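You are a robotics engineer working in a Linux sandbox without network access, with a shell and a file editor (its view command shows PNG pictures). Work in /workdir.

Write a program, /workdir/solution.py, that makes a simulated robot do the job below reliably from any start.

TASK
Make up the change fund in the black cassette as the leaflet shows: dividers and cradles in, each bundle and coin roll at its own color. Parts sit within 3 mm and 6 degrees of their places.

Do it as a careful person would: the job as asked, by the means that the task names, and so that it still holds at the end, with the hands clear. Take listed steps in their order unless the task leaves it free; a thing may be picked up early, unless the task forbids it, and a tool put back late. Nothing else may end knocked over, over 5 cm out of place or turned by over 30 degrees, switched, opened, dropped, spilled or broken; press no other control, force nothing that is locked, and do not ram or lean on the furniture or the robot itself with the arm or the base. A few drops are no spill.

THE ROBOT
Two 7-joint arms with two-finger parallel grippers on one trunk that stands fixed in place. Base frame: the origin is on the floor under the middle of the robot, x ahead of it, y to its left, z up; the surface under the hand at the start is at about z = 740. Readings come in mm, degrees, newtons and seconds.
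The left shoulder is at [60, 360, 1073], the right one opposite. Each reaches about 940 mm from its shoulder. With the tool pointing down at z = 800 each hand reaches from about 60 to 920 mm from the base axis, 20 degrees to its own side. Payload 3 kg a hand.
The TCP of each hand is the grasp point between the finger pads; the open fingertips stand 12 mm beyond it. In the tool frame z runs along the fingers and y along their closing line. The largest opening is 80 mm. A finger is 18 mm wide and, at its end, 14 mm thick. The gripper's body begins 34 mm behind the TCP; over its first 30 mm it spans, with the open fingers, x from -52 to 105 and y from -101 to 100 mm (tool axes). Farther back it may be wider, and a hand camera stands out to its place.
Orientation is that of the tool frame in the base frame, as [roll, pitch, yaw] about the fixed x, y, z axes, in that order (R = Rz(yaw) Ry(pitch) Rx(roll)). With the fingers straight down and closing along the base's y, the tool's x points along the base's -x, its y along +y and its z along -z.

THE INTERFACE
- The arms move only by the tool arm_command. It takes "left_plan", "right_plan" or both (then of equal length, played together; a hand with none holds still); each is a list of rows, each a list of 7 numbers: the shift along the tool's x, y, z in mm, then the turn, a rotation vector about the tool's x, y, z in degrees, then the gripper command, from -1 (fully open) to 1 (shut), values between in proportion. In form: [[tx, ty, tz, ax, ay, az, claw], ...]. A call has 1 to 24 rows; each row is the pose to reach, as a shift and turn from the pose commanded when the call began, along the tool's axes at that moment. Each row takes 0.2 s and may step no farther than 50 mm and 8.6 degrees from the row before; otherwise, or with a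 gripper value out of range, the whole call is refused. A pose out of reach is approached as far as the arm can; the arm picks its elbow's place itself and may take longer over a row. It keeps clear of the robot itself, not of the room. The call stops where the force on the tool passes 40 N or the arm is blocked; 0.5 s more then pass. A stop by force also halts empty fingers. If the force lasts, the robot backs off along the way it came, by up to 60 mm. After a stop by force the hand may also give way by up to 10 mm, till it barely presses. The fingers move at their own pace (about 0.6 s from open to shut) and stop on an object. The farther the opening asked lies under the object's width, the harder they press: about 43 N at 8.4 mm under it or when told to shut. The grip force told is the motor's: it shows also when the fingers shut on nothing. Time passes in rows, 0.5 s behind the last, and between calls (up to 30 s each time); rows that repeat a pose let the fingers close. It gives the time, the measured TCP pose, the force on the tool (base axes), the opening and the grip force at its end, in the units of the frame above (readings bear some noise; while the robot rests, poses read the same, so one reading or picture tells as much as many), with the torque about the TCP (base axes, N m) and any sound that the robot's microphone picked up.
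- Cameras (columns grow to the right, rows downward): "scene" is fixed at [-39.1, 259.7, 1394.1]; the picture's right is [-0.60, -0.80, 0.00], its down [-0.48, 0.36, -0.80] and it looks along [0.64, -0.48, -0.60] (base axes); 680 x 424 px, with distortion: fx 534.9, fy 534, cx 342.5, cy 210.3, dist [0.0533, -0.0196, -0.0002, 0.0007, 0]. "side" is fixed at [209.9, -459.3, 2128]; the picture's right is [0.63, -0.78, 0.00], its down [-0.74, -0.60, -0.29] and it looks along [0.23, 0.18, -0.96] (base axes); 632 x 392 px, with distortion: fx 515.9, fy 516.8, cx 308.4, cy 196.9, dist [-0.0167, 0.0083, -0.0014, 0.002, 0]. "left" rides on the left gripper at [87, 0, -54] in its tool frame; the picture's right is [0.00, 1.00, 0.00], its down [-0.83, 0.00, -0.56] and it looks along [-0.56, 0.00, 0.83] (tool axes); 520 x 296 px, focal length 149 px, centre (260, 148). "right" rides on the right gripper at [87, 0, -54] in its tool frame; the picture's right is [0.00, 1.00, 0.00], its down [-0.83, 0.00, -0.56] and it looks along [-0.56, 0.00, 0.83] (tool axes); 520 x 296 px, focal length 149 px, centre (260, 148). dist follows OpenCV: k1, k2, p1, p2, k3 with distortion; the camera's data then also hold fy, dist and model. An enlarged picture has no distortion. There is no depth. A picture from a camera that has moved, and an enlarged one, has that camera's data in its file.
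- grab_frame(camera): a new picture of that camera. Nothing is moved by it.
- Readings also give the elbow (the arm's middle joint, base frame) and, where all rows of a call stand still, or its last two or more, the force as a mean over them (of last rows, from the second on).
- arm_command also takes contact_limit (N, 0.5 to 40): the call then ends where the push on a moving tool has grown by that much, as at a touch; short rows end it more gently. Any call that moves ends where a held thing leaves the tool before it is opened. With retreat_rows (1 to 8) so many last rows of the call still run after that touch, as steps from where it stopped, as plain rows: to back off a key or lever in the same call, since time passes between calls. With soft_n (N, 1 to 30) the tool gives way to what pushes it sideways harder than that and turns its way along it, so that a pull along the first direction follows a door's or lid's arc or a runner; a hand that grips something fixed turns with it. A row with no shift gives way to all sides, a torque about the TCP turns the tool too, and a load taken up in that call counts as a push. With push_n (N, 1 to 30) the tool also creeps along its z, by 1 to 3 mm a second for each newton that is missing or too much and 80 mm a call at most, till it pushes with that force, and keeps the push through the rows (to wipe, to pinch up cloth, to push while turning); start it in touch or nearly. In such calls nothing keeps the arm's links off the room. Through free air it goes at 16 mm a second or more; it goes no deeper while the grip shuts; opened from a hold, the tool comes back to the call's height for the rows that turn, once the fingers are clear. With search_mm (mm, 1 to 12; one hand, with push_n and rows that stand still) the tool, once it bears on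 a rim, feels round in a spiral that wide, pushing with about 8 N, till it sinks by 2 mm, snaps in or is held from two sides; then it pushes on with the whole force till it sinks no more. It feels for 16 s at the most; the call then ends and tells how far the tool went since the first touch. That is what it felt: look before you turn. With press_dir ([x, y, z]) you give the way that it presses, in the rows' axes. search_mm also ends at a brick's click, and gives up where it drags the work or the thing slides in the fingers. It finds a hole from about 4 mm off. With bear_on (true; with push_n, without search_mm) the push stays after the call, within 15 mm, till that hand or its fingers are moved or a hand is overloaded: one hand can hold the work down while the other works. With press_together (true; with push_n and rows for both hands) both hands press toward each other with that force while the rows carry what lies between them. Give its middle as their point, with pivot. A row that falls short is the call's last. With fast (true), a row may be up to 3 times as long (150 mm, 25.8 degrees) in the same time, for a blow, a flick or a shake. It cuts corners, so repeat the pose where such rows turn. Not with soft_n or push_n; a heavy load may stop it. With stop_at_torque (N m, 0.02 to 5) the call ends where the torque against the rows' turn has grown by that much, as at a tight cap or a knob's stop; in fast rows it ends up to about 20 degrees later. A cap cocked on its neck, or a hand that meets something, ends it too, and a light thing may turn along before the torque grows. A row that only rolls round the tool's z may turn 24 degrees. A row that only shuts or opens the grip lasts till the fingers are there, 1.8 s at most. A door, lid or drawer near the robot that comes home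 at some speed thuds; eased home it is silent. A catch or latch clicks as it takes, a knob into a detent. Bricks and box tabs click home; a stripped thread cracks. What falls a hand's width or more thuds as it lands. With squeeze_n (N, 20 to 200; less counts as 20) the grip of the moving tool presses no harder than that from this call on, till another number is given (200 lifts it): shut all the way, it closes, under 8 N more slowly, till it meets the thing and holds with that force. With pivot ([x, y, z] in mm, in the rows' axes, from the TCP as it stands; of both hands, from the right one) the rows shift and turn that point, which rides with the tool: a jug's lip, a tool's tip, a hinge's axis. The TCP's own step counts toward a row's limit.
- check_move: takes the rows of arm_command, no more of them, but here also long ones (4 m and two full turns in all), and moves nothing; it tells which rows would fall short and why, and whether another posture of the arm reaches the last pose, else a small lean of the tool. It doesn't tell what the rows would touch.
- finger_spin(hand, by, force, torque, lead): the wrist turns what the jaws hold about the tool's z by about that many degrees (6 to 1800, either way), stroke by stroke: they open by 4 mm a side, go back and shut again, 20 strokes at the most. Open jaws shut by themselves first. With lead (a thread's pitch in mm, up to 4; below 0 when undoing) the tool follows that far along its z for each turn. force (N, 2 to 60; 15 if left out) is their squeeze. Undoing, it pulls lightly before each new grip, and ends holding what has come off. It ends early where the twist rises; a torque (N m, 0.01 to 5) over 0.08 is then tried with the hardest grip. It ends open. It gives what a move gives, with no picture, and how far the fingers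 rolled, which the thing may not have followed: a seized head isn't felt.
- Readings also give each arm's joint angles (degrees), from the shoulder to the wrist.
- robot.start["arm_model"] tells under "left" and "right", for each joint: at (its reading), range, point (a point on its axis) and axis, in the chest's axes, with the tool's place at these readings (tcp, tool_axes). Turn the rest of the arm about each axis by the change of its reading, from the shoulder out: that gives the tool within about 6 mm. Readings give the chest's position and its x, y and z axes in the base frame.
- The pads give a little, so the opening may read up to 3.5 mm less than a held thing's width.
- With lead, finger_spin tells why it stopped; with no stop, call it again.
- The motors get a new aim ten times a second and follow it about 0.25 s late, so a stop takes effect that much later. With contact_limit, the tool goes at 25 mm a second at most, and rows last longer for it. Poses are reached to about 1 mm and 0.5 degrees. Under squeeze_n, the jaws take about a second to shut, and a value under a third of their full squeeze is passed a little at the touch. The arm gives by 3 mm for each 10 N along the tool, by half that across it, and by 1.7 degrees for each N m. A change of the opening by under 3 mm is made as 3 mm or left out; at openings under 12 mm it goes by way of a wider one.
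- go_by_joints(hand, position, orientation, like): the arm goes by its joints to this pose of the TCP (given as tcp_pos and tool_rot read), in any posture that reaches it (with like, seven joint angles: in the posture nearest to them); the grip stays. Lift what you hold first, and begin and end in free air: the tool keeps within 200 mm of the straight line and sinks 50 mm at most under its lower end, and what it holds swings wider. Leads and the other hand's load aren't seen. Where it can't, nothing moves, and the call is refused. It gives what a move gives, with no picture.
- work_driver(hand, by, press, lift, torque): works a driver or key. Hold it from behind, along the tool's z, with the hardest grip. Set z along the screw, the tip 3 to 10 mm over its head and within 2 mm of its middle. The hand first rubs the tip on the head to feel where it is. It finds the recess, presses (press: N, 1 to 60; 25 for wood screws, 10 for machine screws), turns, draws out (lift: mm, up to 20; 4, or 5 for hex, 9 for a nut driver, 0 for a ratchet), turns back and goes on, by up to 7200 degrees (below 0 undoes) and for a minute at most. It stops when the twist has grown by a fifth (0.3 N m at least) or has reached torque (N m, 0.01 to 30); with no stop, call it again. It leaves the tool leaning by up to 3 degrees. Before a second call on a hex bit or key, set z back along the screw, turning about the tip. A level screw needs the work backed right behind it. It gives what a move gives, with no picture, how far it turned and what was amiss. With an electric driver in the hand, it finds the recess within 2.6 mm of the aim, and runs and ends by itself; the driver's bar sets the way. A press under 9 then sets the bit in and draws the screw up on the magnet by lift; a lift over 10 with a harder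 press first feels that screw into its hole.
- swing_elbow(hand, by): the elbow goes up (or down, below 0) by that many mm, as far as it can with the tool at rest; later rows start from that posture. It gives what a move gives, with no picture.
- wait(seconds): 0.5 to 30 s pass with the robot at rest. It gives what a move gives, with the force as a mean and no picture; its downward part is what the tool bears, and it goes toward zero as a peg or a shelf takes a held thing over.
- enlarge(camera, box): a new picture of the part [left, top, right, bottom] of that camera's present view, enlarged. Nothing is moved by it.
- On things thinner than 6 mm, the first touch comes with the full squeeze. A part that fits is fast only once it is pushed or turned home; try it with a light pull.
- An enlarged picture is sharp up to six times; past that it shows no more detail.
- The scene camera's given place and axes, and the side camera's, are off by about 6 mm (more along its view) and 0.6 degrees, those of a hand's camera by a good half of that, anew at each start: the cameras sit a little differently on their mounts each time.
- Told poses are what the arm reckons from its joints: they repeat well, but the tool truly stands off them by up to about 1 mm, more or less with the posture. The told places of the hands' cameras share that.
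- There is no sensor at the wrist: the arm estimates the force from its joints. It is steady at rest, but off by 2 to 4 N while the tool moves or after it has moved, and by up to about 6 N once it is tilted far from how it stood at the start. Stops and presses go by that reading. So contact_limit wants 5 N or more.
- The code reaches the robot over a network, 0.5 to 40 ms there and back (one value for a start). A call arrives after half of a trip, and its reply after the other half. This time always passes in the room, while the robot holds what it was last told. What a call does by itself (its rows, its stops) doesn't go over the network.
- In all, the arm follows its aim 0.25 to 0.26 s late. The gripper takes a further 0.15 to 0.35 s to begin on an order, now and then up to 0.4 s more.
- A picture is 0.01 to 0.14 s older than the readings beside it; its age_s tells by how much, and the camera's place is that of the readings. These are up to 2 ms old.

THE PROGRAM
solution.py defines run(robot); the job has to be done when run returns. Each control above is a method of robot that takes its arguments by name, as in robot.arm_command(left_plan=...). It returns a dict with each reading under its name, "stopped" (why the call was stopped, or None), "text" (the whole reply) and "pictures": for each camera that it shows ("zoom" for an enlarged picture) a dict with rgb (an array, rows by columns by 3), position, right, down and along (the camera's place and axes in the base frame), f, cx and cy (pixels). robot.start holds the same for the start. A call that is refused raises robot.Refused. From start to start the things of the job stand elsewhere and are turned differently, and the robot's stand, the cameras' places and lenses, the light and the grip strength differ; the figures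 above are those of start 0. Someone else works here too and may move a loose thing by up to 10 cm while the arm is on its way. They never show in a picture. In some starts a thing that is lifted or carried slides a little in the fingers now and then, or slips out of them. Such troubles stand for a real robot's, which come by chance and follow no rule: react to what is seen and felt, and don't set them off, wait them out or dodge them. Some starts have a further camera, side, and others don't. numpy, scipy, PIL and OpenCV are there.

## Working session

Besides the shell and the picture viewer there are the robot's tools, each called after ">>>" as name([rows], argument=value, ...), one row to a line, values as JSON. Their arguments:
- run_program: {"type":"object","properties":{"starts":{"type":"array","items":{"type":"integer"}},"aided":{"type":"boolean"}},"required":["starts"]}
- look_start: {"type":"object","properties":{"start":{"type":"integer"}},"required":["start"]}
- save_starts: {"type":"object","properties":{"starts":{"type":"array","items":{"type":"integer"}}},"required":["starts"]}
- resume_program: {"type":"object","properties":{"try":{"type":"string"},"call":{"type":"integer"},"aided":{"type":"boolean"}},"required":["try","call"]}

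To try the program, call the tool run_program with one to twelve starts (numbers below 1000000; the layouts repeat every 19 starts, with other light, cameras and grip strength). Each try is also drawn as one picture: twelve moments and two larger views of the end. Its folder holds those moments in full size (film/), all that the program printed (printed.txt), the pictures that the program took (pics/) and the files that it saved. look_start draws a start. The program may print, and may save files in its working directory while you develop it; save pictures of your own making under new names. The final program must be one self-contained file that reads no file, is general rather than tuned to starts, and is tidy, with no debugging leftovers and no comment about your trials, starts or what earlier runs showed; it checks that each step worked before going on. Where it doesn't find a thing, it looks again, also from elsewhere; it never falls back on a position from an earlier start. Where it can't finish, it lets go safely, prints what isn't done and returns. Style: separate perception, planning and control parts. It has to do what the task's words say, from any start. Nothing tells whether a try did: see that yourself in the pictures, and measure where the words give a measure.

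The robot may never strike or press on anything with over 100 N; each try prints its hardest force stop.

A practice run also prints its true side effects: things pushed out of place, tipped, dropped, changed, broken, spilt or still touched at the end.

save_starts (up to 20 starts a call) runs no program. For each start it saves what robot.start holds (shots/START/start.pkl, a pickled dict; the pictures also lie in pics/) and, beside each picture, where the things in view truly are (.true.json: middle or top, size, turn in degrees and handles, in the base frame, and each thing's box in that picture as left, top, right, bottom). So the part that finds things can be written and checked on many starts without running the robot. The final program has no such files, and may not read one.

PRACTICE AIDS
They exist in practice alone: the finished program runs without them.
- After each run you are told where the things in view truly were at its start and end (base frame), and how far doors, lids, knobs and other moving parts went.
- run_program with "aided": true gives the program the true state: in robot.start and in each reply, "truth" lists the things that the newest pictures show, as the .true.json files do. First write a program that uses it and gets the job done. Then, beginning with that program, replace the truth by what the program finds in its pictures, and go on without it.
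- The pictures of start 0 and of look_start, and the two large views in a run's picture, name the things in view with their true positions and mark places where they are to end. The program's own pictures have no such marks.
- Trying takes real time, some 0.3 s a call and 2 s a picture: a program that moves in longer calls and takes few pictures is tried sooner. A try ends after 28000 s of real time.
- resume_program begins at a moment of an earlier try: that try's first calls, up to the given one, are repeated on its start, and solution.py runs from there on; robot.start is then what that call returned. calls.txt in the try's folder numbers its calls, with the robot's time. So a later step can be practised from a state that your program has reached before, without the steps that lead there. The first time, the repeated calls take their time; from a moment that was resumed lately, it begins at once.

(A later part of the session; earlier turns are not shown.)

```bash
cd /workdir; ls; cat build.sh; wc -l src/*.py 2>/dev/null || ls *.py
```

```text
__pycache__
build.sh
col.py
core.py
dbg.py
dev.py
lg.sh
lib0.py
m_cas.py
m_cr.py
m_rack.py
m_roll.py
meas.py
mont.py
off.py
pics
runs
shots
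show.py
solution.py
src
src_v1
start0
t1.py
t2.py
t3.py
v
x1.py
x2.py
x3.py
#!/bin/bash
# build.sh [extra dev files...] | build.sh final
cd /workdir
cat src/[0-9]_*.py dbg.py > core.py
if [ "$1" = final ]; then cat src/[0-9]_*.py | grep -v '#dbg$' > solution.py; else cat core.py "$@" > solution.py; fi
python3 -m py_compile solution.py
   16 src/0_head.py
  126 src/1_geometry.py
  330 src/2_models.py
  714 src/3_perception.py
  381 src/4_planning.py
  135 src/5_control.py
  312 src/6_job.py
 2014 total
```

```bash
cd /workdir; cat src/0_head.py src/1_geometry.py src/2_models.py
```

```text
"""Makes up the change fund: dividers, cradles, coin rolls and bill bundles go into the cassette.

The file has five parts: geometry, models of the things, perception, planning and control,
followed by the job that ties them together. Lengths are in mm, angles in degrees, and
poses are 4 x 4 matrices in the robot's base frame unless their name says otherwise.
"""
import contextlib
import heapq
import itertools
from dataclasses import dataclass, field
from functools import cache, cached_property

import cv2
import numpy as np
from scipy.spatial.transform import Rotation


# ======================================================================================
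# Geometry
# ======================================================================================

X, Y, Z = np.eye(3)


def pose(position=(0, 0, 0), turn=(0, 0, 0)):
    """The pose with this position and this rotation vector."""
    result = np.eye(4)
    result[:3, :3] = cv2.Rodrigues(np.radians(np.asarray(turn, float)))[0]
    result[:3, 3] = position
    return result


def pose_from_axes(position, axes):
    result = pose(position)
    result[:3, :3] = Rotation.from_matrix(axes).as_matrix()
    return result


def inverse(frame):
    result = np.eye(4)
    result[:3, :3] = frame[:3, :3].T
    result[:3, 3] = -frame[:3, :3].T @ frame[:3, 3]
    return result


def transform(frame, points):
    return np.asarray(points, float) @ frame[:3, :3].T + frame[:3, 3]


def rotation_vector(matrix):
    return Rotation.from_matrix(matrix).as_rotvec(degrees=True)


def offset(start, end):
    """Shift and turn from start to end, along the axes of start."""
    step = inverse(start) @ end
    return np.concatenate([step[:3, 3], rotation_vector(step[:3, :3])])


def nudged(frame, step):
    """The pose shifted and turned about its own origin, along the base axes."""
    result = pose(turn=step[3:6]) @ frame
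    result[:3, 3] = frame[:3, 3] + step[:3]
    return result


def departure(frame, guess):
    """Shift and turn from the guess to the pose, along the base axes."""
    return np.concatenate([frame[:3, 3] - guess[:3, 3], rotation_vector(frame[:3, :3] @ guess[:3, :3].T)])


def aligning(direction, goal):
    """The least turn that brings the direction onto the goal."""
    return pose(turn=Rotation.align_vectors(goal, direction)[0].as_rotvec(degrees=True))


def between(start, end, share):
    step = offset(start, end) * share
    return start @ pose(step[:3], step[3:])


def shifted(frame, shift):
    """The pose moved along the base axes."""
    return pose(shift) @ frame


def raised(frame, height):
    return shifted(frame, (0, 0, height))


def at_height(frame, z):
    return raised(frame, z - frame[2, 3])


def heading(direction):
    return np.degrees(np.arctan2(direction[1], direction[0]))


def angle_between(first, second):
    return np.degrees(np.arccos(np.clip(unit(first) @ unit(second), -1, 1)))


def wrapped(angle):
    return (angle + 180) % 360 - 180


def unit(vectors):
    return vectors / np.maximum(np.linalg.norm(vectors, axis=-1, keepdims=True), 1e-9)


def grid(*axes):
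    return np.array(list(itertools.product(*axes)), float)


def box(x, y, z):
    """A box as its lowest and its highest corner, from its extent along each axis."""
    return np.array([sorted(x), sorted(y), sorted(z)], float).T


def box_corners(corners):
    return grid(*corners.T)


def entry_shares(starts, rays, boxes, margin):
    """After what share of its length each ray enters one of the boxes, grown by the margin; inf if it does not."""
    starts, rays = starts[..., None, :], np.where(np.abs(rays) < 1e-9, 1e-9, rays)[:, None]
    low, high = (boxes[:, 0] - margin - starts) / rays, (boxes[:, 1] + margin - starts) / rays
    enters, leaves = np.minimum(low, high).max(2), np.maximum(low, high).min(2)
    return np.where((enters < leaves) & (leaves > 0), enters, np.inf).min(1)


def blocked(points, eye, boxes, margin):
    """Which points one of the boxes, grown by the margin, hides from the eye."""
    return entry_shares(points, eye - points, boxes, margin) < 1


def box_distance(points, boxes):
    """Distance of each point to the nearest box; below zero inside one."""
    excess = np.maximum(boxes[:, 0] - points[:, None], points[:, None] - boxes[:, 1])
    outside = np.linalg.norm(np.maximum(excess, 0), axis=2)
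    return (outside + np.minimum(excess.max(2), 0)).min(1)


# ======================================================================================
# Models of the things and of the hand
# ======================================================================================

TABLE_Z = 740.0
HUES = {"red": 0, "orange": 22, "yellow": 49, "green": 141, "blue": 225, "purple": 261}
COLORS = tuple(HUES)

BILL_FLOOR = 8.0
POCKET_FLOOR = 12.0
CASSETTE_TRAY = 22.0
CASSETTE_WALL = 42.0
SLOT_YS = (75.0, 104.0, 46.0)
BAY_YS = (118.5, 89.5, 60.5, 31.5)
POCKETS = ((48.5, -95.0), (48.5, -27.0), (-48.5, -95.0), (-48.5, -27.0))
CRADLE_FLOOR = 14.6
RACK_SLOTS, RACK_PITCH = 7, 38.0
LEAFLET_TILT = 33.0
HOLDER_FLOOR = 5.0  # of the rack and of the rolls' tray
ROLL_SIZES = {"red": (77.0, 19.55), "blue": (79.0, 21.7), "green": (69.0, 18.4), "orange": (71.0, 24.76)}

FINGERTIP = 12.0
FINGER_PROFILE = ((12.0, 14.4), (-5.5, 14.6), (-23.0, 25.5), (-34.0, 25.5))  # tool z, thickness
HAND_BODY = np.array([box((-24, 24), (-101, 101), (-110, -34)),
                      box((-52, -24), (-20, 20), (-80, -38)),
                      box((24, 105), (-18, 18), (-95, -44))])


@dataclass
class Edges:
    """Points along edges, each with its direction and the normals of the two faces that meet there."""
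    points: np.ndarray
    directions: np.ndarray
    normals: np.ndarray
    outline_only: np.ndarray

    @classmethod
    def along(cls, lines, spacing):
        rows = []
        for start, end, first, second, outline_only in lines:
            start, end = np.array(start, float), np.array(end, float)
            count = max(1, round(np.linalg.norm(end - start) / spacing))
            for share in (np.arange(count) + 0.5) / count:
                rows.append((start + share * (end - start), unit(end - start), (first, second), outline_only))
        return cls(*(np.array(column) for column in zip(*rows)))

    def faces_seen(self, eyes):
        depth = (self.normals * self.points[:, None]).sum(2)
        return (eyes @ self.normals[:, i].T > depth[:, i] for i in (0, 1))

    def outlining(self, eyes):
        """Which points lie on the outline as seen from each eye."""
        return np.logical_xor(*self.faces_seen(eyes))

    def facing(self, eyes):
        """Which points show as an edge from each eye, if nothing stands before them."""
        first, second = self.faces_seen(eyes)
        return np.where(self.outline_only, first ^ second, first | second)


class Shape:
    """What a thing looks like and the room it takes, in its own frame: x along it, z up."""

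    def __init__(self, kind, size, boxes, bold_lines, fine_lines, spots, color=None):
        self.kind, self.color = kind, color
        self.look = color or ("grey" if kind == "divider" else kind)  # the material that gives it away
        self.size = np.array(size, float)
        self.boxes = np.array(boxes)
        self.bold = Edges.along(bold_lines, max(size) / 8)
        spacing = max(2.5, max(size) / 70)
        self.edges = Edges.along(bold_lines + fine_lines, spacing)
        self.is_bold = np.arange(len(self.edges.points)) < len(Edges.along(bold_lines, spacing).points)
        self.spots, self.spot_normals = (np.array([spot[i] for spot in spots], float) for i in (0, 1))
        self.spot_labels = [spot[2] for spot in spots]

    def __str__(self):
        return f"{self.color} {self.kind}" if self.color else self.kind

    @cached_property
    def corners(self):
        return np.vstack([box_corners(corners) for corners in self.boxes])

    @cached_property
    def bounds(self):
        return np.array([[self.corners.min(0), self.corners.max(0)]])

    @cached_property
    def radius(self):
        return np.linalg.norm(self.corners, axis=1).max()

    @cached_property
    def surface(self):
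        return np.vstack([box_surface(corners, 6.0) for corners in self.boxes])

    @cached_property
    def core(self):
        """Points well inside it."""
        points = self.bounds[0, 0] + np.ptp(self.bounds[0], axis=0) * grid(np.linspace(0.06, 0.94, 12), *[(0.3, 0.5, 0.7)] * 2)
        return points[box_distance(points, self.boxes) < 0]


def line(start, end, first, second=None, outline_only=False):
    return start, end, first, first if second is None else second, outline_only


def rectangle_lines(x, y, z):
    corners = [(x[0], y[0], z), (x[1], y[0], z), (x[1], y[1], z), (x[0], y[1], z)]
    return [line(corners[i - 1], corners[i], Z) for i in range(4)]


def box_lines(corners):
    lines = []
    for axis in range(3):
        first, second = (axis + 1) % 3, (axis + 2) % 3
        for i, j in itertools.product((0, 1), repeat=2):
            ends = corners.copy()
            ends[:, first], ends[:, second] = corners[i, first], corners[j, second]
            lines.append(line(*ends, np.eye(3)[first] * (2 * i - 1), np.eye(3)[second] * (2 * j - 1)))
    return lines


def box_surface(corners, spacing):
    counts = np.ceil((corners[1] - corners[0]) / spacing).astype(int) + 1
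    points = grid(*(np.linspace(low, high, n) for low, high, n in zip(*corners, counts)))
    return points[(np.isclose(points, corners[0]) | np.isclose(points, corners[1])).any(1)]


def mirrored(lines, *axes):
    """The lines together with their mirror images across these axes."""
    for axis in axes:
        flip = 1 - 2 * axis
        lines = lines + [(a * flip, b * flip, m * flip, n * flip, only) for a, b, m, n, only in lines]
    return lines


def around(middle, half):
    return middle - half, middle + half


def cassette_shape():
    """The origin lies under its middle; the bill box is on the +y side, its color tabs at -x."""
    floor, tray, wall = POCKET_FLOOR, CASSETTE_TRAY, CASSETTE_WALL
    boxes = [box((-100, 100), (-135, 15), (0, floor)), box((-100, 100), (15, 135), (0, BILL_FLOOR)),
             box((-100, 100), (15, 23), (0, wall)), box((-100, 100), (127, 135), (0, wall)),
             box((-3, 3), (-135, 15), (0, tray))]
    boxes += [box((-100, 100), y, (0, tray)) for y in ((-135, -115.5), (-74.5, -47.5), (-6.5, 15))]
    for side in (-1, 1):
        boxes += [box((94 * side, 100 * side), (-135, 15), (0, tray)),
                  box((88.5 * side, 100 * side), (15, 135), (0, wall))]
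        boxes += [box((81 * side, 100 * side), around(y, 11.65), (0, wall - 1)) for y in BAY_YS]
    bold = mirrored([line((100, 15, wall), (100, 135, wall), Z, X),
                     line((100, -135, tray), (100, 15, tray), Z, X),
                     line((100, -135, 0), (100, 135, 0), -Z, X)], X)
    bold += [line((-100, 135, wall), (100, 135, wall), Z, Y), line((-100, 135, 0), (100, 135, 0), -Z, Y),
             line((-100, -135, tray), (100, -135, tray), Z, -Y), line((-100, -135, 0), (100, -135, 0), -Z, -Y)]
    fine = [line((-100, 15, wall), (100, 15, wall), Z, -Y)]
    spots = [((x, y, wall), Z, "dark") for x, y in grid((-60, 0, 60, 94), (19, 131))]
    spots += [((x, y, tray), Z, "dark") for x, y in grid((-70, 0, 70), (-126, -61, 4))]
    for x, y in POCKETS:
        bold += rectangle_lines(around(x, 35.05), around(y, 15.05), floor + 0.8)
        fine += rectangle_lines(around(x, 45.5), around(y, 20.5), tray - 1)
        spots += [((x + dx, y, floor), Z, "vivid") for dx in (-20, 0, 20)]
    for y in BAY_YS:
        bold += rectangle_lines((-98, -85), around(y, 8.55), wall + 0.75)
        fine += mirrored([line((81, y - 8, wall - 1), (81, y + 8, wall - 1), Z)], X)
        spots += [((-91.5, y, wall), Z, "vivid")]
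    return Shape("cassette", (200, 270, wall), boxes, bold, fine, spots)


def divider_shape():
    body, ridge = box((-80, 80), (-6, 6), (-22, 19)), box((-77, 77), (-3, 3), (-22, 22))
    tongues = box((-88, 88), (-2.5, 2.5), (-20, 17.6))
    bold = mirrored([line((-80, 6, 19), (80, 6, 19), unit(Y + Z), Y), line((-80, 6, -21), (80, 6, -21), -Z, Y)], Y)
    bold += mirrored([line((88, 2.5, -20), (88, 2.5, 17.6), X, Y), line((80, 6, -20), (80, 6, 19), X, Y),
                      line((80, 2.5, 17.6), (88, 2.5, 17.6), Z, Y), line((80, 0, 19), (80, 6, 19), Z, X),
                      line((88, 0, 17.6), (88, 2.5, 17.6), Z, X)], X, Y)
    fine = mirrored([line((0, 3, 22), (77, 3, 22), Z, unit(Y + Z)), line((77, 0, 22), (77, 3, 22), Z, unit(X + Z)),
                     line((77, 3, 22), (80, 6, 19), unit(X + Z), unit(Y + Z)),
                     line((88, 0, -20), (88, 2.5, -20), -Z, X), line((80, 2.5, -20), (88, 2.5, -20), -Z, Y)], X, Y)
    spots = []
    for x, side in grid(np.linspace(-72, 72, 9), (-1, 1)):
        spots += [((x, 0, 22 * side), Z * side, "grey"), ((x, 6 * side, 8), Y * side, "grey")]
    return Shape("divider", (176, 12, 44), [body, ridge, tongues], bold, fine, spots)


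def bundle_shape(color):
    body = box((-78, 78), (-5.4, 5.4), (-33, 33))
    band = mirrored([line((25, 0, 33), (25, 5.4, 33), Z), line((25, 5.4, 0), (25, 5.4, 33), Y)], X, Y, Z)
    spots = []
    for x, side in grid((-70, -50, -32, -19, -7, 7, 19, 32, 50, 70), (-1, 1)):
        label = color if abs(x) < 25 else "paper"
        spots += [((x, 0, 33 * side), Z * side, label)]
        spots += [((x, 5.4 * side, z), Y * side, label) for z in (-27, 27)]
    return Shape("bundle", (156, 10.8, 66), [body], box_lines(body) + band, [], spots, color)


def cradle_shape(color):
    length, diameter = ROLL_SIZES[color]
    end, side, floor = length / 2 + 1, diameter / 2 + 0.75, CRADLE_FLOOR - 13
    boxes = [box((-45, 45), (-20, 20), (-11, floor))]
    for i, j in grid((-1, 1), (-1, 1)):
        boxes += [box((16 * i, 45 * i), (side * j, 20 * j), (-11, 12.5)),
                  box((end * i, 45 * i), (-20, 20), (-11, 12.5))]
    bold = mirrored([line((17, 20, 13), (45, 20, 13), Z, Y), line((45, 0, 13), (45, 20, 13), Z, X),
                     line((0, 20, -10.5), (45, 20, -10.5), -Z, Y), line((45, 0, -10.5), (45, 20, -10.5), -Z, X),
                     line((45, 20, -10.5), (45, 20, 13), X, Y), line((0, 20, floor), (16, 20, floor), Z, Y),
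                     line((16, 20, floor), (16, 20, 12), -X, Y), line((16, side, 12), (16, 20, 12), Z, -X)], X, Y)
    fine = mirrored([line((16, side, 12), (end, side, 12), Z, -Y), line((end, 0, 12), (end, side, 12), Z, -X),
                     line((16, side, floor), (16, 20, floor), Z), line((16, side, floor), (16, side, 12), -X, -Y),
                     line((16, side, floor), (end, side, floor), Z), line((end, 0, floor), (end, side, floor), Z)], X, Y)
    spots = []
    for x, j in grid((-40, -22, 22, 40), (-1, 1)):
        spots += [((x, 16 * j, 13), Z, color), ((x / 2, 10 * j, floor), Z, color),
                  ((x, 20 * j, -4), Y * j, color), ((x, 20 * j, 8), Y * j, color), ((x, 14 * j, -13), -Z, color)]
    return Shape("cradle", (90, 40, 26), boxes, bold, fine, spots, color)


def roll_shape(color):
    length, diameter = ROLL_SIZES[color]
    half, radius, step = length / 2, diameter / 2, np.radians(15)

    def radial(angle):
        return np.array([0, np.cos(angle), np.sin(angle)])

    bold, fine, spots = [], [], []
    for k, angle in enumerate(np.arange(24) * step):
        normal, before, after = radial(angle), radial(angle - step / 2), radial(angle + step / 2)

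        def arc(x, r, *normals, outline_only=False):
            return mirrored([line(X * x + r * before, X * x + r * after, *normals, outline_only=outline_only)], X)

        bevel, flank = unit(normal + X), normal * radius
        bold += [line(flank - X * (half - 3), flank + X * (half - 3), before, after, True)]
        rims = arc(half - 1.2, radius, normal, bevel, outline_only=True)
        rims += arc(half, radius - 1.2, bevel, X, outline_only=True)
        rings = arc(0.777 * half, radius, normal)
        (fine if k % 2 else bold).extend(rims + rings)
        fine += arc(0.708 * half, radius, normal)
        if k % 3 == 0:
            spots += [(X * share * half + flank, normal, color) for share in (-0.88, -0.64, 0, 0.64, 0.88)]
    body = box((-half, half), around(0, radius), around(0, radius))
    return Shape("roll", (length, diameter, diameter), [body], bold, fine, spots, color)


def rack_shape(slots):
    body = box((-60, 60), around(0, slots * RACK_PITCH / 2 + 1), (0, 20))
    return Shape("rack", body[1] - body[0], [body], box_lines(body), [], [((0, 0, 20), Z, "grey")])


def leaflet_shape():
    """The origin is the middle of its lower edge; z runs up the sheet, which faces -x and has its stand behind."""
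    width, height = 450.0, 320.0
    sheet = box((0, 160), around(0, width / 2), (0, height))
    corners = [(0, -width / 2, 0), (0, width / 2, 0), (0, width / 2, height), (0, -width / 2, height)]
    lines = [line(corners[i - 1], corners[i], -X) for i in range(4)]
    spots = [((0, y, z), -X, "white") for y, z in grid((-218, 218), (6, 80, 160, 240))]
    spots += [((0, y, 6), -X, "white") for y in (-140, -70, 0, 70, 140)]
    return Shape("leaflet", (3, width, height), [sheet], lines, [], spots)


def finger_boxes(opening):
    return np.array([box((-11, 11), (side * opening / 2, side * (opening / 2 + thickness)), (front, back))
                     for side in (-1, 1)
                     for (front, _), (back, thickness) in zip(FINGER_PROFILE, FINGER_PROFILE[1:])])


@cache
def finger_points(opening):
    depths, thicknesses = np.array(FINGER_PROFILE[::-1]).T
    points = []
    for side, x, z, share in grid((-1, 1), (-9, 0, 9), np.linspace(-34, FINGERTIP, 13), (0, 0.5, 1)):
        points.append((x, side * (opening / 2 + share * np.interp(z, depths, thicknesses)), z))
    return np.array(points)


HAND_BODY_POINTS = np.vstack([box_surface(corners, 9.0) for corners in HAND_BODY])


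def hand_points(opening):
    return np.vstack([finger_points(opening), HAND_BODY_POINTS])


@dataclass(eq=False)
class Thing:
    """A thing with its pose as last seen; a part also has its place, as a pose in the cassette."""
    shape: Shape
    frame: np.ndarray = None
    place: np.ndarray = None
    seated: bool = False
    lost_at: np.ndarray = None  # where it was last, while its pose is not known

    def __str__(self):
        return str(self.shape)

    @property
    def position(self):
        return self.frame[:3, 3]

    @property
    def corners(self):
        return transform(self.frame, self.shape.corners)

    def lose(self):
        self.lost_at, self.frame, self.seated = self.position, None, False


def distance_to(points, things, limit):
    """The least distance of the points to these things, if it is under the limit; below zero inside one."""
    middle = points.mean(0)
    radius = np.linalg.norm(points - middle, axis=1).max()
    for thing in things:
        if np.linalg.norm(thing.position - middle) - thing.shape.radius - radius > limit:
            continue
        local = transform(inverse(thing.frame), points)
        near = local[box_distance(local, thing.shape.bounds) < max(limit, 0)]
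        if len(near):
            limit = min(limit, box_distance(near, thing.shape.boxes).min())
    return limit


def distance_inside(points, things):
    """How deep each point lies in one of these things; below zero outside them all."""
    depths = [-box_distance(transform(inverse(thing.frame), points), thing.shape.boxes) for thing in things]
    return np.max([np.full(len(points), -1.0), *depths], 0)


def clearance(points, things):
    """The least distance of the points to the table and to these things."""
    return distance_to(points, things, points[:, 2].min() - TABLE_Z)
```

```bash
cd /workdir; sed -n 1,400p src/3_perception.py
```

```text
# ======================================================================================
# Perception
# ======================================================================================

EDGE_BINS = 8
BLUR_GAMMA = 1.6
NARROW, WIDE = (1.8, 1.2, 0.8, 0.6), (4, 2.5, 1.5, 1.0, 0.6)  # how far a fit looks for edges, round by round
FOUND, SURE = 0.55, 0.8  # qualities of a fit
SEARCH_RADIUS = 170.0


@dataclass
class Camera:
    """What has been learnt about a hand camera: how it truly sits, and how it renders the table."""
    table_color: np.ndarray = None
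    mount_error: np.ndarray = field(default_factory=pose)


class View:
    """A picture of a hand camera, with the state of that hand."""

    def __init__(self, picture, camera, tool, opening):
        self.rgb = np.asarray(picture["rgb"], np.float32)
        self.camera, self.tool, self.opening = camera, tool, opening
        self.told = pose_from_axes(picture["position"],
                                   np.column_stack([picture["right"], picture["down"], picture["along"]]))
        self.focal = picture["f"]
        self.centre = np.array([picture["cx"], picture["cy"]]) - 0.5
        self.extent = np.array(self.rgb.shape[1::-1])
        self.index = log.pictures  #dbg

    @property
    def frame(self):
        return self.told @ self.camera.mount_error

    @property
    def eye(self):
        return self.frame[:3, 3]

    def pixels(self, in_camera):
        return self.centre + self.focal * in_camera[..., :2] / np.maximum(in_camera[..., 2:], 1.0)

    def project(self, points):
        return self.pixels(transform(inverse(self.frame), points))

    def rays(self, pixels):
        return np.column_stack([(pixels - self.centre) / self.focal, np.ones(len(pixels))]) @ self.frame[:3, :3].T

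    def on_plane(self, pixels, z):
        rays = self.rays(pixels)
        return self.eye + rays * ((z - self.eye[2]) / np.minimum(rays[:, 2:], -1e-3))

    def lookup(self, pixels):
        """Row and column of each pixel, and whether it lies in the part that the hand leaves open."""
        whole = np.rint(pixels).astype(np.int32)
        columns = np.clip(whole[..., 0], 0, self.extent[0] - 1)
        rows = np.clip(whole[..., 1], 0, self.extent[1] - 1)
        return rows, columns, self.open_area[rows, columns]

    @cached_property
    def open_area(self):
        area = np.zeros(self.rgb.shape[:2], np.uint8)
        area[3:-3, 3:-3] = 1
        for corners in [*finger_boxes(self.opening), HAND_BODY[0]]:
            corners = corners + [[-1.5, -1.5, -1.5], [1.5, 1.5, 2.0]]
            outline = np.clip(self.project(transform(self.tool, box_corners(corners))), -2e4, 2e4)
            cv2.fillConvexPoly(area, cv2.convexHull(outline.astype(np.int32)), 0)
        return area.astype(bool)

    @cached_property
    def labels(self):
        """Masks of the materials, judged against the color of the table."""
        relative = (cv2.GaussianBlur(self.rgb, (0, 0), 0.8) + 1) / self.camera.table_color
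        hue, saturation, value = cv2.split(cv2.cvtColor(relative.astype(np.float32), cv2.COLOR_RGB2HSV))
        smooth = np.log(cv2.GaussianBlur(relative, (0, 0), 1.0))
        warm, cool = smooth[..., 0] - smooth[..., 1], smooth[..., 2] - smooth[..., 1]
        vivid = (saturation > 0.42) & (value > 0.25)
        nearest = np.abs(wrapped(hue[..., None] - np.array(list(HUES.values()), np.float32)))
        tinted = (saturation > 0.3) & (value > 0.2)
        labels = {color: tinted & (nearest.argmin(2) == i) & (nearest[..., i] < 22) for i, color in enumerate(COLORS)}
        labels["vivid"] = vivid
        labels["dark"] = ~vivid & (value < 0.62)
        labels["grey"] = ~vivid & (cool > 0.06) & (cool < 0.25) & (warm < 0) & (warm > -0.15) & (value > 0.42)
        labels["paper"] = ~vivid & (warm < -0.02) & (cool < 0.06) & (value > 0.4)
        labels["white"] = ~vivid & (value > 1.1)
        labels["table"] = (np.abs(warm) < 0.03) & (np.abs(cool) < 0.05) & (value > 0.6) & (value < 1.3)
        return labels

    @cached_property
    def table_area(self):
        """The part of the picture that the table top and the things on it take up."""
        bare = (self.labels["table"] & self.open_area).astype(np.uint8)
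        bare = cv2.morphologyEx(bare, cv2.MORPH_OPEN, np.ones((7, 7), np.uint8))
        count, patches, stats, _ = cv2.connectedComponentsWithStats(bare)
        area = np.zeros_like(bare)
        if count < 2:
            return area == 0
        sizes = stats[1:, cv2.CC_STAT_AREA]
        large = np.isin(patches, 1 + np.flatnonzero(sizes >= 0.2 * sizes.max())).astype(np.uint8)
        cv2.fillConvexPoly(area, cv2.convexHull(cv2.findNonZero(large)), 1)
        return cv2.erode(area, np.ones((5, 5), np.uint8)).astype(bool)

    @cached_property
    def light(self):
        """The picture on a scale of brightness on which blur does not shift an edge."""
        return (self.rgb + 1) ** BLUR_GAMMA

    @cached_property
    def edge_threshold(self):
        """The least step, in grey levels per pixel, that stands out from the grain."""
        smooth = cv2.GaussianBlur(self.rgb, (0, 0), 1.0)
        return max(0.9, 2.6 * float(np.median(np.linalg.norm(smooth[:, 2:] - smooth[:, :-2], axis=2))) / 2)

    @cached_property
    def edge_distances(self):
        """For each direction of an edge, the distance in pixels to the nearest such edge."""
        smooth = cv2.GaussianBlur(self.rgb, (0, 0), 0.9)
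        dx, dy = (cv2.Sobel(smooth, cv2.CV_32F, *order) for order in ((1, 0), (0, 1)))
        strongest = (dx * dx + dy * dy).argmax(2)[..., None]
        dx, dy = (np.take_along_axis(slope, strongest, 2)[..., 0] for slope in (dx, dy))
        level = 80 * self.edge_threshold
        edges = cv2.Canny((10 * dx).astype(np.int16), (10 * dy).astype(np.int16), level, 1.8 * level, L2gradient=True)
        angle = np.arctan2(dx, -dy) / np.pi * EDGE_BINS
        maps = []
        for k in range(EDGE_BINS):
            alike = np.abs((angle - k + EDGE_BINS / 2) % EDGE_BINS - EDGE_BINS / 2) < 1.0
            maps.append(cv2.distanceTransform((~((edges > 0) & alike)).astype(np.uint8), cv2.DIST_L2, 3))
        return np.array(maps)


def measure_table_color(view):
    """The commonest color where the picture shows the plane of the table before the robot."""
    points = grid(np.arange(380, 780, 8), np.arange(-560, 380, 8), [TABLE_Z])
    rows, columns, seen = view.lookup(view.project(points))
    colors = view.rgb[rows[seen], columns[seen]] + 1
    typical = np.median(colors, 0)
    return np.median(colors[np.abs(np.log(colors / typical)).max(1) < 0.25], 0)


def hidden_by(things, points, eye):
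    hidden = np.zeros(len(points), bool)
    for thing in things:
        back = inverse(thing.frame)
        hidden |= blocked(transform(back, points), transform(back, eye), thing.shape.boxes, -0.3)
    return hidden


def free_depths(view, things, shape):
    """For each pixel, how far the view is free of these things; zero where it shows one that looks like the shape."""
    columns, rows = np.meshgrid(*(np.arange(0, length, 3) + 1 for length in view.extent))
    rays = view.rays(np.column_stack([columns.ravel(), rows.ravel()]))
    depths, alike = np.full(len(rays), np.inf), np.zeros(len(rays), bool)
    for thing in things:
        back = inverse(thing.frame)
        eye, local = transform(back, view.eye), rays @ back[:3, :3].T
        met = np.flatnonzero(entry_shares(eye, local, thing.shape.bounds, 0) < depths)
        own = entry_shares(eye, local[met], thing.shape.boxes, -0.3)
        alike[met[own < depths[met]]] = thing.shape.look == shape.look
        depths[met] = np.minimum(depths[met], own)
    return np.where(alike, 0, depths).reshape(rows.shape).repeat(3, 0).repeat(3, 1)


# ---- Matching a model's edges with a picture's ---------------------------------------

@dataclass
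class Matches:
    """Edge points of a shape that the view shows, and the picture's edges that were found near some of them."""
    view: View
    visible: np.ndarray   # indices into the shape's edges
    found: np.ndarray
    points: np.ndarray
    normals: np.ndarray   # in the picture
    outward: np.ndarray   # on the outline 1 or -1, as the normal points; elsewhere 0
    targets: np.ndarray


def steps_across(view, pixels, normals, reach):
    """Which of the pixels have a step in color within reach along their normal, and how far along."""
    offsets = np.arange(-np.ceil(reach.max()) - 3, np.ceil(reach.max()) + 3.5, 0.5)
    strips = pixels[:, None, None] + offsets[:, None, None] * normals[:, None, None]
    strips = strips + np.arange(-2, 3)[:, None] * (normals[:, ::-1] * [1, -1])[:, None, None]
    colors = cv2.remap(view.light, strips.astype(np.float32).reshape(len(pixels), -1, 2), None, cv2.INTER_CUBIC,
                       borderMode=cv2.BORDER_REPLICATE).reshape(len(pixels), len(offsets), 5, 3).mean(2)
    taps = np.arange(-4, 5, dtype=np.float32)
    taps = taps * np.exp(-taps ** 2 / 4)
    slope = np.linalg.norm(cv2.filter2D(colors, -1, 2 * taps[None] / (taps @ np.arange(-4, 5))), axis=2)
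    left, middle, right, offsets = slope[:, :-2], slope[:, 1:-1], slope[:, 2:], offsets[1:-1]
    step = middle / BLUR_GAMMA / np.maximum(colors[:, 1:-1].mean(2), 1) ** (1 - 1 / BLUR_GAMMA)
    peaks = (middle >= left) & (middle > right) & (step > view.edge_threshold) & (np.abs(offsets) <= reach)
    appeal = peaks * np.sqrt(step) * np.exp(-(offsets / reach) ** 2)
    found = np.flatnonzero(appeal.max(1) > 0)
    best = appeal.argmax(1)[found]
    left, middle, right = left[found, best], middle[found, best], right[found, best]
    return found, offsets[best] + 0.25 * (left - right) / (left - 2 * middle + right)


def match_edges(view, shape, frame, reach, things):
    """Looks across each visible edge, as far as reach (mm), for the step in color that it makes."""
    edges, local = shape.edges, inverse(view.frame) @ frame
    eye = inverse(local)[:3, 3]
    placed = transform(local, edges.points)
    pixels = view.pixels(placed)
    resolved = (placed[:, 2] > 15) & (shape.is_bold | (view.focal > 0.7 * placed[:, 2]))
    visible = np.flatnonzero(edges.facing(eye) & view.lookup(pixels)[2] & resolved)
    if shape.kind != "roll":
        visible = visible[~blocked(edges.points[visible], eye, shape.boxes, -0.6)]
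    visible = visible[~hidden_by(things, transform(frame, edges.points[visible]), view.eye)]
    pixels, placed = pixels[visible], placed[visible]

    def in_picture(directions):
        return unit(view.pixels(placed + 0.1 * directions @ local[:3, :3].T) - pixels)

    normals = in_picture(edges.directions[visible])[:, ::-1] * [-1, 1]
    outward = np.sign((in_picture(edges.normals[visible].sum(1)) * normals).sum(1)) * edges.outlining(eye)[visible]
    found, across = np.zeros(0, int), np.zeros(0)
    if len(visible):
        found, across = steps_across(view, pixels, normals, np.clip(reach * view.focal / placed[:, 2:], 1.3, 20))
    return Matches(view, visible, visible[found], edges.points[visible[found]], normals[found], outward[found],
                   pixels[found] + across[:, None] * normals[found])


def edge_residuals(matches, frame):
    """The misses in pixels, their slopes by the thing's and by the camera's pose, and the pixels to a mm."""
    view = matches.view
    arms = matches.points @ frame[:3, :3].T
    placed = transform(inverse(view.frame), arms + frame[:3, 3])
    misses = ((view.pixels(placed) - matches.targets) * matches.normals).sum(1)
    scale = view.focal / placed[:, 2]
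    sideways = (matches.normals * placed[:, :2]).sum(1) / placed[:, 2]
    by_point = scale[:, None] * np.column_stack([matches.normals, -sideways])
    by_base = by_point @ view.frame[:3, :3].T
    by_thing = np.hstack([by_base, np.radians(np.cross(arms, by_base))])
    by_camera = -np.hstack([by_point, np.radians(np.cross(placed, by_point))])
    return misses, by_thing, by_camera, scale


def robust_weights(misses, scale, reach):
    return 1 / (1 + (misses / np.maximum(0.35 * reach * scale, 0.35)) ** 2)


def separation(shape, frames, other):
    """How far the shape's ends and sides lie apart in two poses, whichever way round it is turned."""
    frames = np.asarray(frames)
    axes = [0] if shape.kind == "roll" else [0, 1, 2]
    spans, others = (f[..., :3, axes] * shape.size[axes] / 2 for f in (frames, other))
    turned = np.minimum(np.linalg.norm(spans - others, axis=-2), np.linalg.norm(spans + others, axis=-2))
    return np.linalg.norm(frames[..., :3, 3] - other[:3, 3], axis=-1) + turned.max(-1)


@dataclass
class Prior:
    """How far a pose may stray from its guess: spreads in mm and degrees along the given axes."""
    spread: tuple
    axes: np.ndarray = field(default_factory=lambda: np.eye(3))


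ON_SUPPORT = Prior((15, 15, 1.5, 0.7, 0.7, 10))
IN_SLOT = Prior((1, 1, 0.5, 0.3, 0.3, 0.3))
RESTING = Prior((15, 15, 2, 2, 2, 10))
ANYHOW = Prior((15, 15, 15, 15, 15, 15))


@dataclass
class Fit:
    frame: np.ndarray
    support: float
    color: float

    @property
    def quality(self):
        return self.support * min(1.0, self.color + 0.2)


def better(*fits):
    return max((fit for fit in fits if fit), key=lambda fit: fit.quality, default=None)


def is_found(fit):
    return fit is not None and fit.quality >= FOUND


class Matcher:
    """Rates and refines poses of one shape by some views, with other things standing about."""

    def __init__(self, views, shape, things=()):
        self.views, self.shape, self.things = views, shape, things
        self.depths = [free_depths(view, things, shape) for view in views]

    # ---- Many poses at once ----

    def sights(self, frames, points):
        """For each view: the poses and the points in its axes, its eye in the shape's, the pixels, and which show."""
        for view, depths in zip(self.views, self.depths):
            local = (inverse(view.frame) @ frames).astype(np.float32)
            placed = points.astype(np.float32) @ local[:, :3, :3].transpose(0, 2, 1) + local[:, None, :3, 3]
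            eyes = -np.einsum("kji,kj->ki", local[:, :3, :3], local[:, :3, 3])
            rows, columns, seen = view.lookup(view.pixels(placed))
            yield view, local, placed, eyes, (rows, columns), seen & (placed[..., 2] < depths[rows, columns] + 4)

    def color_agreement(self, frames):
        """For each pose, the share of the shape's surface that shows its own material."""
        shape, agreed, shown, facing_most = self.shape, 0, 0, 1e-6
        for view, _, _, eyes, (rows, columns), seen in self.sights(frames, shape.spots):
            facing = np.maximum((unit(eyes[:, None] - shape.spots) * shape.spot_normals).sum(2) - 0.15, 0)
            agrees = [view.labels[label][rows[:, i], columns[:, i]] for i, label in enumerate(shape.spot_labels)]
            agreed += (np.stack(agrees, 1) * facing * seen).sum(1)
            shown += (facing * seen).sum(1)
            facing_most += facing.sum(1)
        return agreed / np.maximum(shown, 0.35 * facing_most)

    def edge_agreement(self, frames, reach):
        """For each pose, how near the shape's bold edges come to edges of the pictures; reach is in mm."""
        edges, near, shown, facing_most = self.shape.bold, 0, 0, 1e-6
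        for view, local, placed, eyes, (rows, columns), seen in self.sights(frames, edges.points):
            along = edges.directions.astype(np.float32) @ local[:, :3, :3].transpose(0, 2, 1)
            slope = along[..., :2] * placed[..., 2:] - placed[..., :2] * along[..., 2:]
            bins = np.rint(np.arctan2(slope[..., 1], slope[..., 0]) / np.pi * EDGE_BINS).astype(np.int32) % EDGE_BINS
            facing = edges.facing(eyes)
            radius = np.maximum(reach * view.focal / np.maximum(placed[..., 2], 1.0), 2.0)
            near += (np.maximum(1 - view.edge_distances[bins, rows, columns] / radius, 0) * facing * seen).sum(1)
            shown += (facing * seen).sum(1)
            facing_most += facing.sum(1)
        return near / np.maximum(shown, 0.45 * facing_most)

    def most_promising(self, frames, reach, count):
        """The poses that suit the pictures best, no two of them alike."""
        def in_batches(rate, *arguments):
            return np.concatenate([rate(frames[i:i + 3000], *arguments) for i in range(0, len(frames), 3000)])

        colors = in_batches(self.color_agreement) if len(frames) else np.zeros(1)
        keep = np.flatnonzero(colors >= max(0.6 * colors.max(), 0.2))
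        keep = keep[np.argsort(-colors[keep], kind="stable")[:60000]]
        if not len(keep):
            return []
        frames, chosen = frames[keep], []
        scores = in_batches(self.edge_agreement, reach) * (0.5 + colors[keep])
        while len(chosen) < count and scores.max() > 0:
            chosen.append(frames[scores.argmax()])
            scores[separation(self.shape, frames, chosen[-1]) < 1.2 * reach] = 0
        return chosen

    # ---- One pose ----

    def support(self, found, frame, halo):
        """The share of the visible edges that the pictures bear out; the short ones count as much as the long."""
        lengthwise = np.abs(self.shape.edges.directions[:, 0]) > 0.9
        hits, tried = np.zeros(2), np.zeros(2)
        for matches in found:
            misses, _, _, scale = edge_residuals(matches, frame)
            close = np.abs(misses + halo * matches.outward) < np.maximum(0.4 * scale, 0.7)
            hits += np.bincount(lengthwise[matches.found[close]], minlength=2)
            tried += np.bincount(lengthwise[matches.visible], minlength=2)
        return float(np.mean(hits / np.maximum(tried, (12, 25))))

    def fit(self, guess, prior, reaches):
        """Moves the guess till the shape's edges lie on those of the pictures."""
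        axes = np.eye(7)
        axes[:6, :6] = np.kron(np.eye(2), prior.axes)
        stiffness = axes @ np.diag(1 / np.square((*prior.spread, 0.35))) @ axes.T
        frame, halo = guess, 0.0  # the halo is how many pixels wider than it is the outline shows
        for reach in reaches:
            found = [match_edges(view, self.shape, frame, reach, self.things) for view in self.views]
            for _ in range(2):
                normal, pull = stiffness.copy(), stiffness @ np.append(departure(frame, guess), halo)
                for matches in found:
                    misses, slopes, _, scale = edge_residuals(matches, frame)
                    misses, slopes = misses + halo * matches.outward, np.column_stack([slopes, matches.outward])
                    weights = robust_weights(misses, scale, reach) / max(1.0, reach) ** 2
                    normal += slopes.T @ (slopes * weights[:, None])
                    pull += slopes.T @ (misses * weights)
                step = -np.linalg.solve(normal, pull)
                frame, halo = nudged(frame, step), np.clip(halo + step[6], -0.4, 0.4)
        return Fit(frame, self.support(found, frame, halo), self.color_agreement(frame[None])[0])

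    def fits(self, guesses, prior):
        return [self.fit(guess, prior, reaches) for guess in guesses for reaches in (NARROW, WIDE)]

    def refit(self, guess, prior):
        """The best fit near the guess; a long part also gets tries farther along itself."""
        fit = better(*self.fits([guess], prior))
        if fit.quality < 0.92:
            rival = better(*(self.fit(fit.frame @ pose(X * x), prior, NARROW) for x in (-9, -6, -3, 3, 6, 9)))
            fit = rival if rival.quality > fit.quality + 0.03 else fit
        return fit

    def best_fit(self, frames, prior, reach, count):
        """The best of the fits that begin at the most promising of these poses and run into nothing; or None."""
        fit = better(*filter(self.has_room, self.fits(self.most_promising(frames, reach, count), prior)))
        return fit and better(fit, *filter(self.has_room, [self.refit(fit.frame, prior)]))

    def has_room(self, fit):
        solids = [thing for thing in self.things if thing.shape.kind != "rack"]
        core = transform(fit.frame, self.shape.core)
        return core[:, 2].min() > TABLE_Z - 12 and (distance_inside(core, solids) > 0).mean() < 0.08

    # ---- A pose of any kind ----

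    def hull(self, middle, radius):
        """The places around the middle that all views allow for the shape's material, and some show it at."""
```

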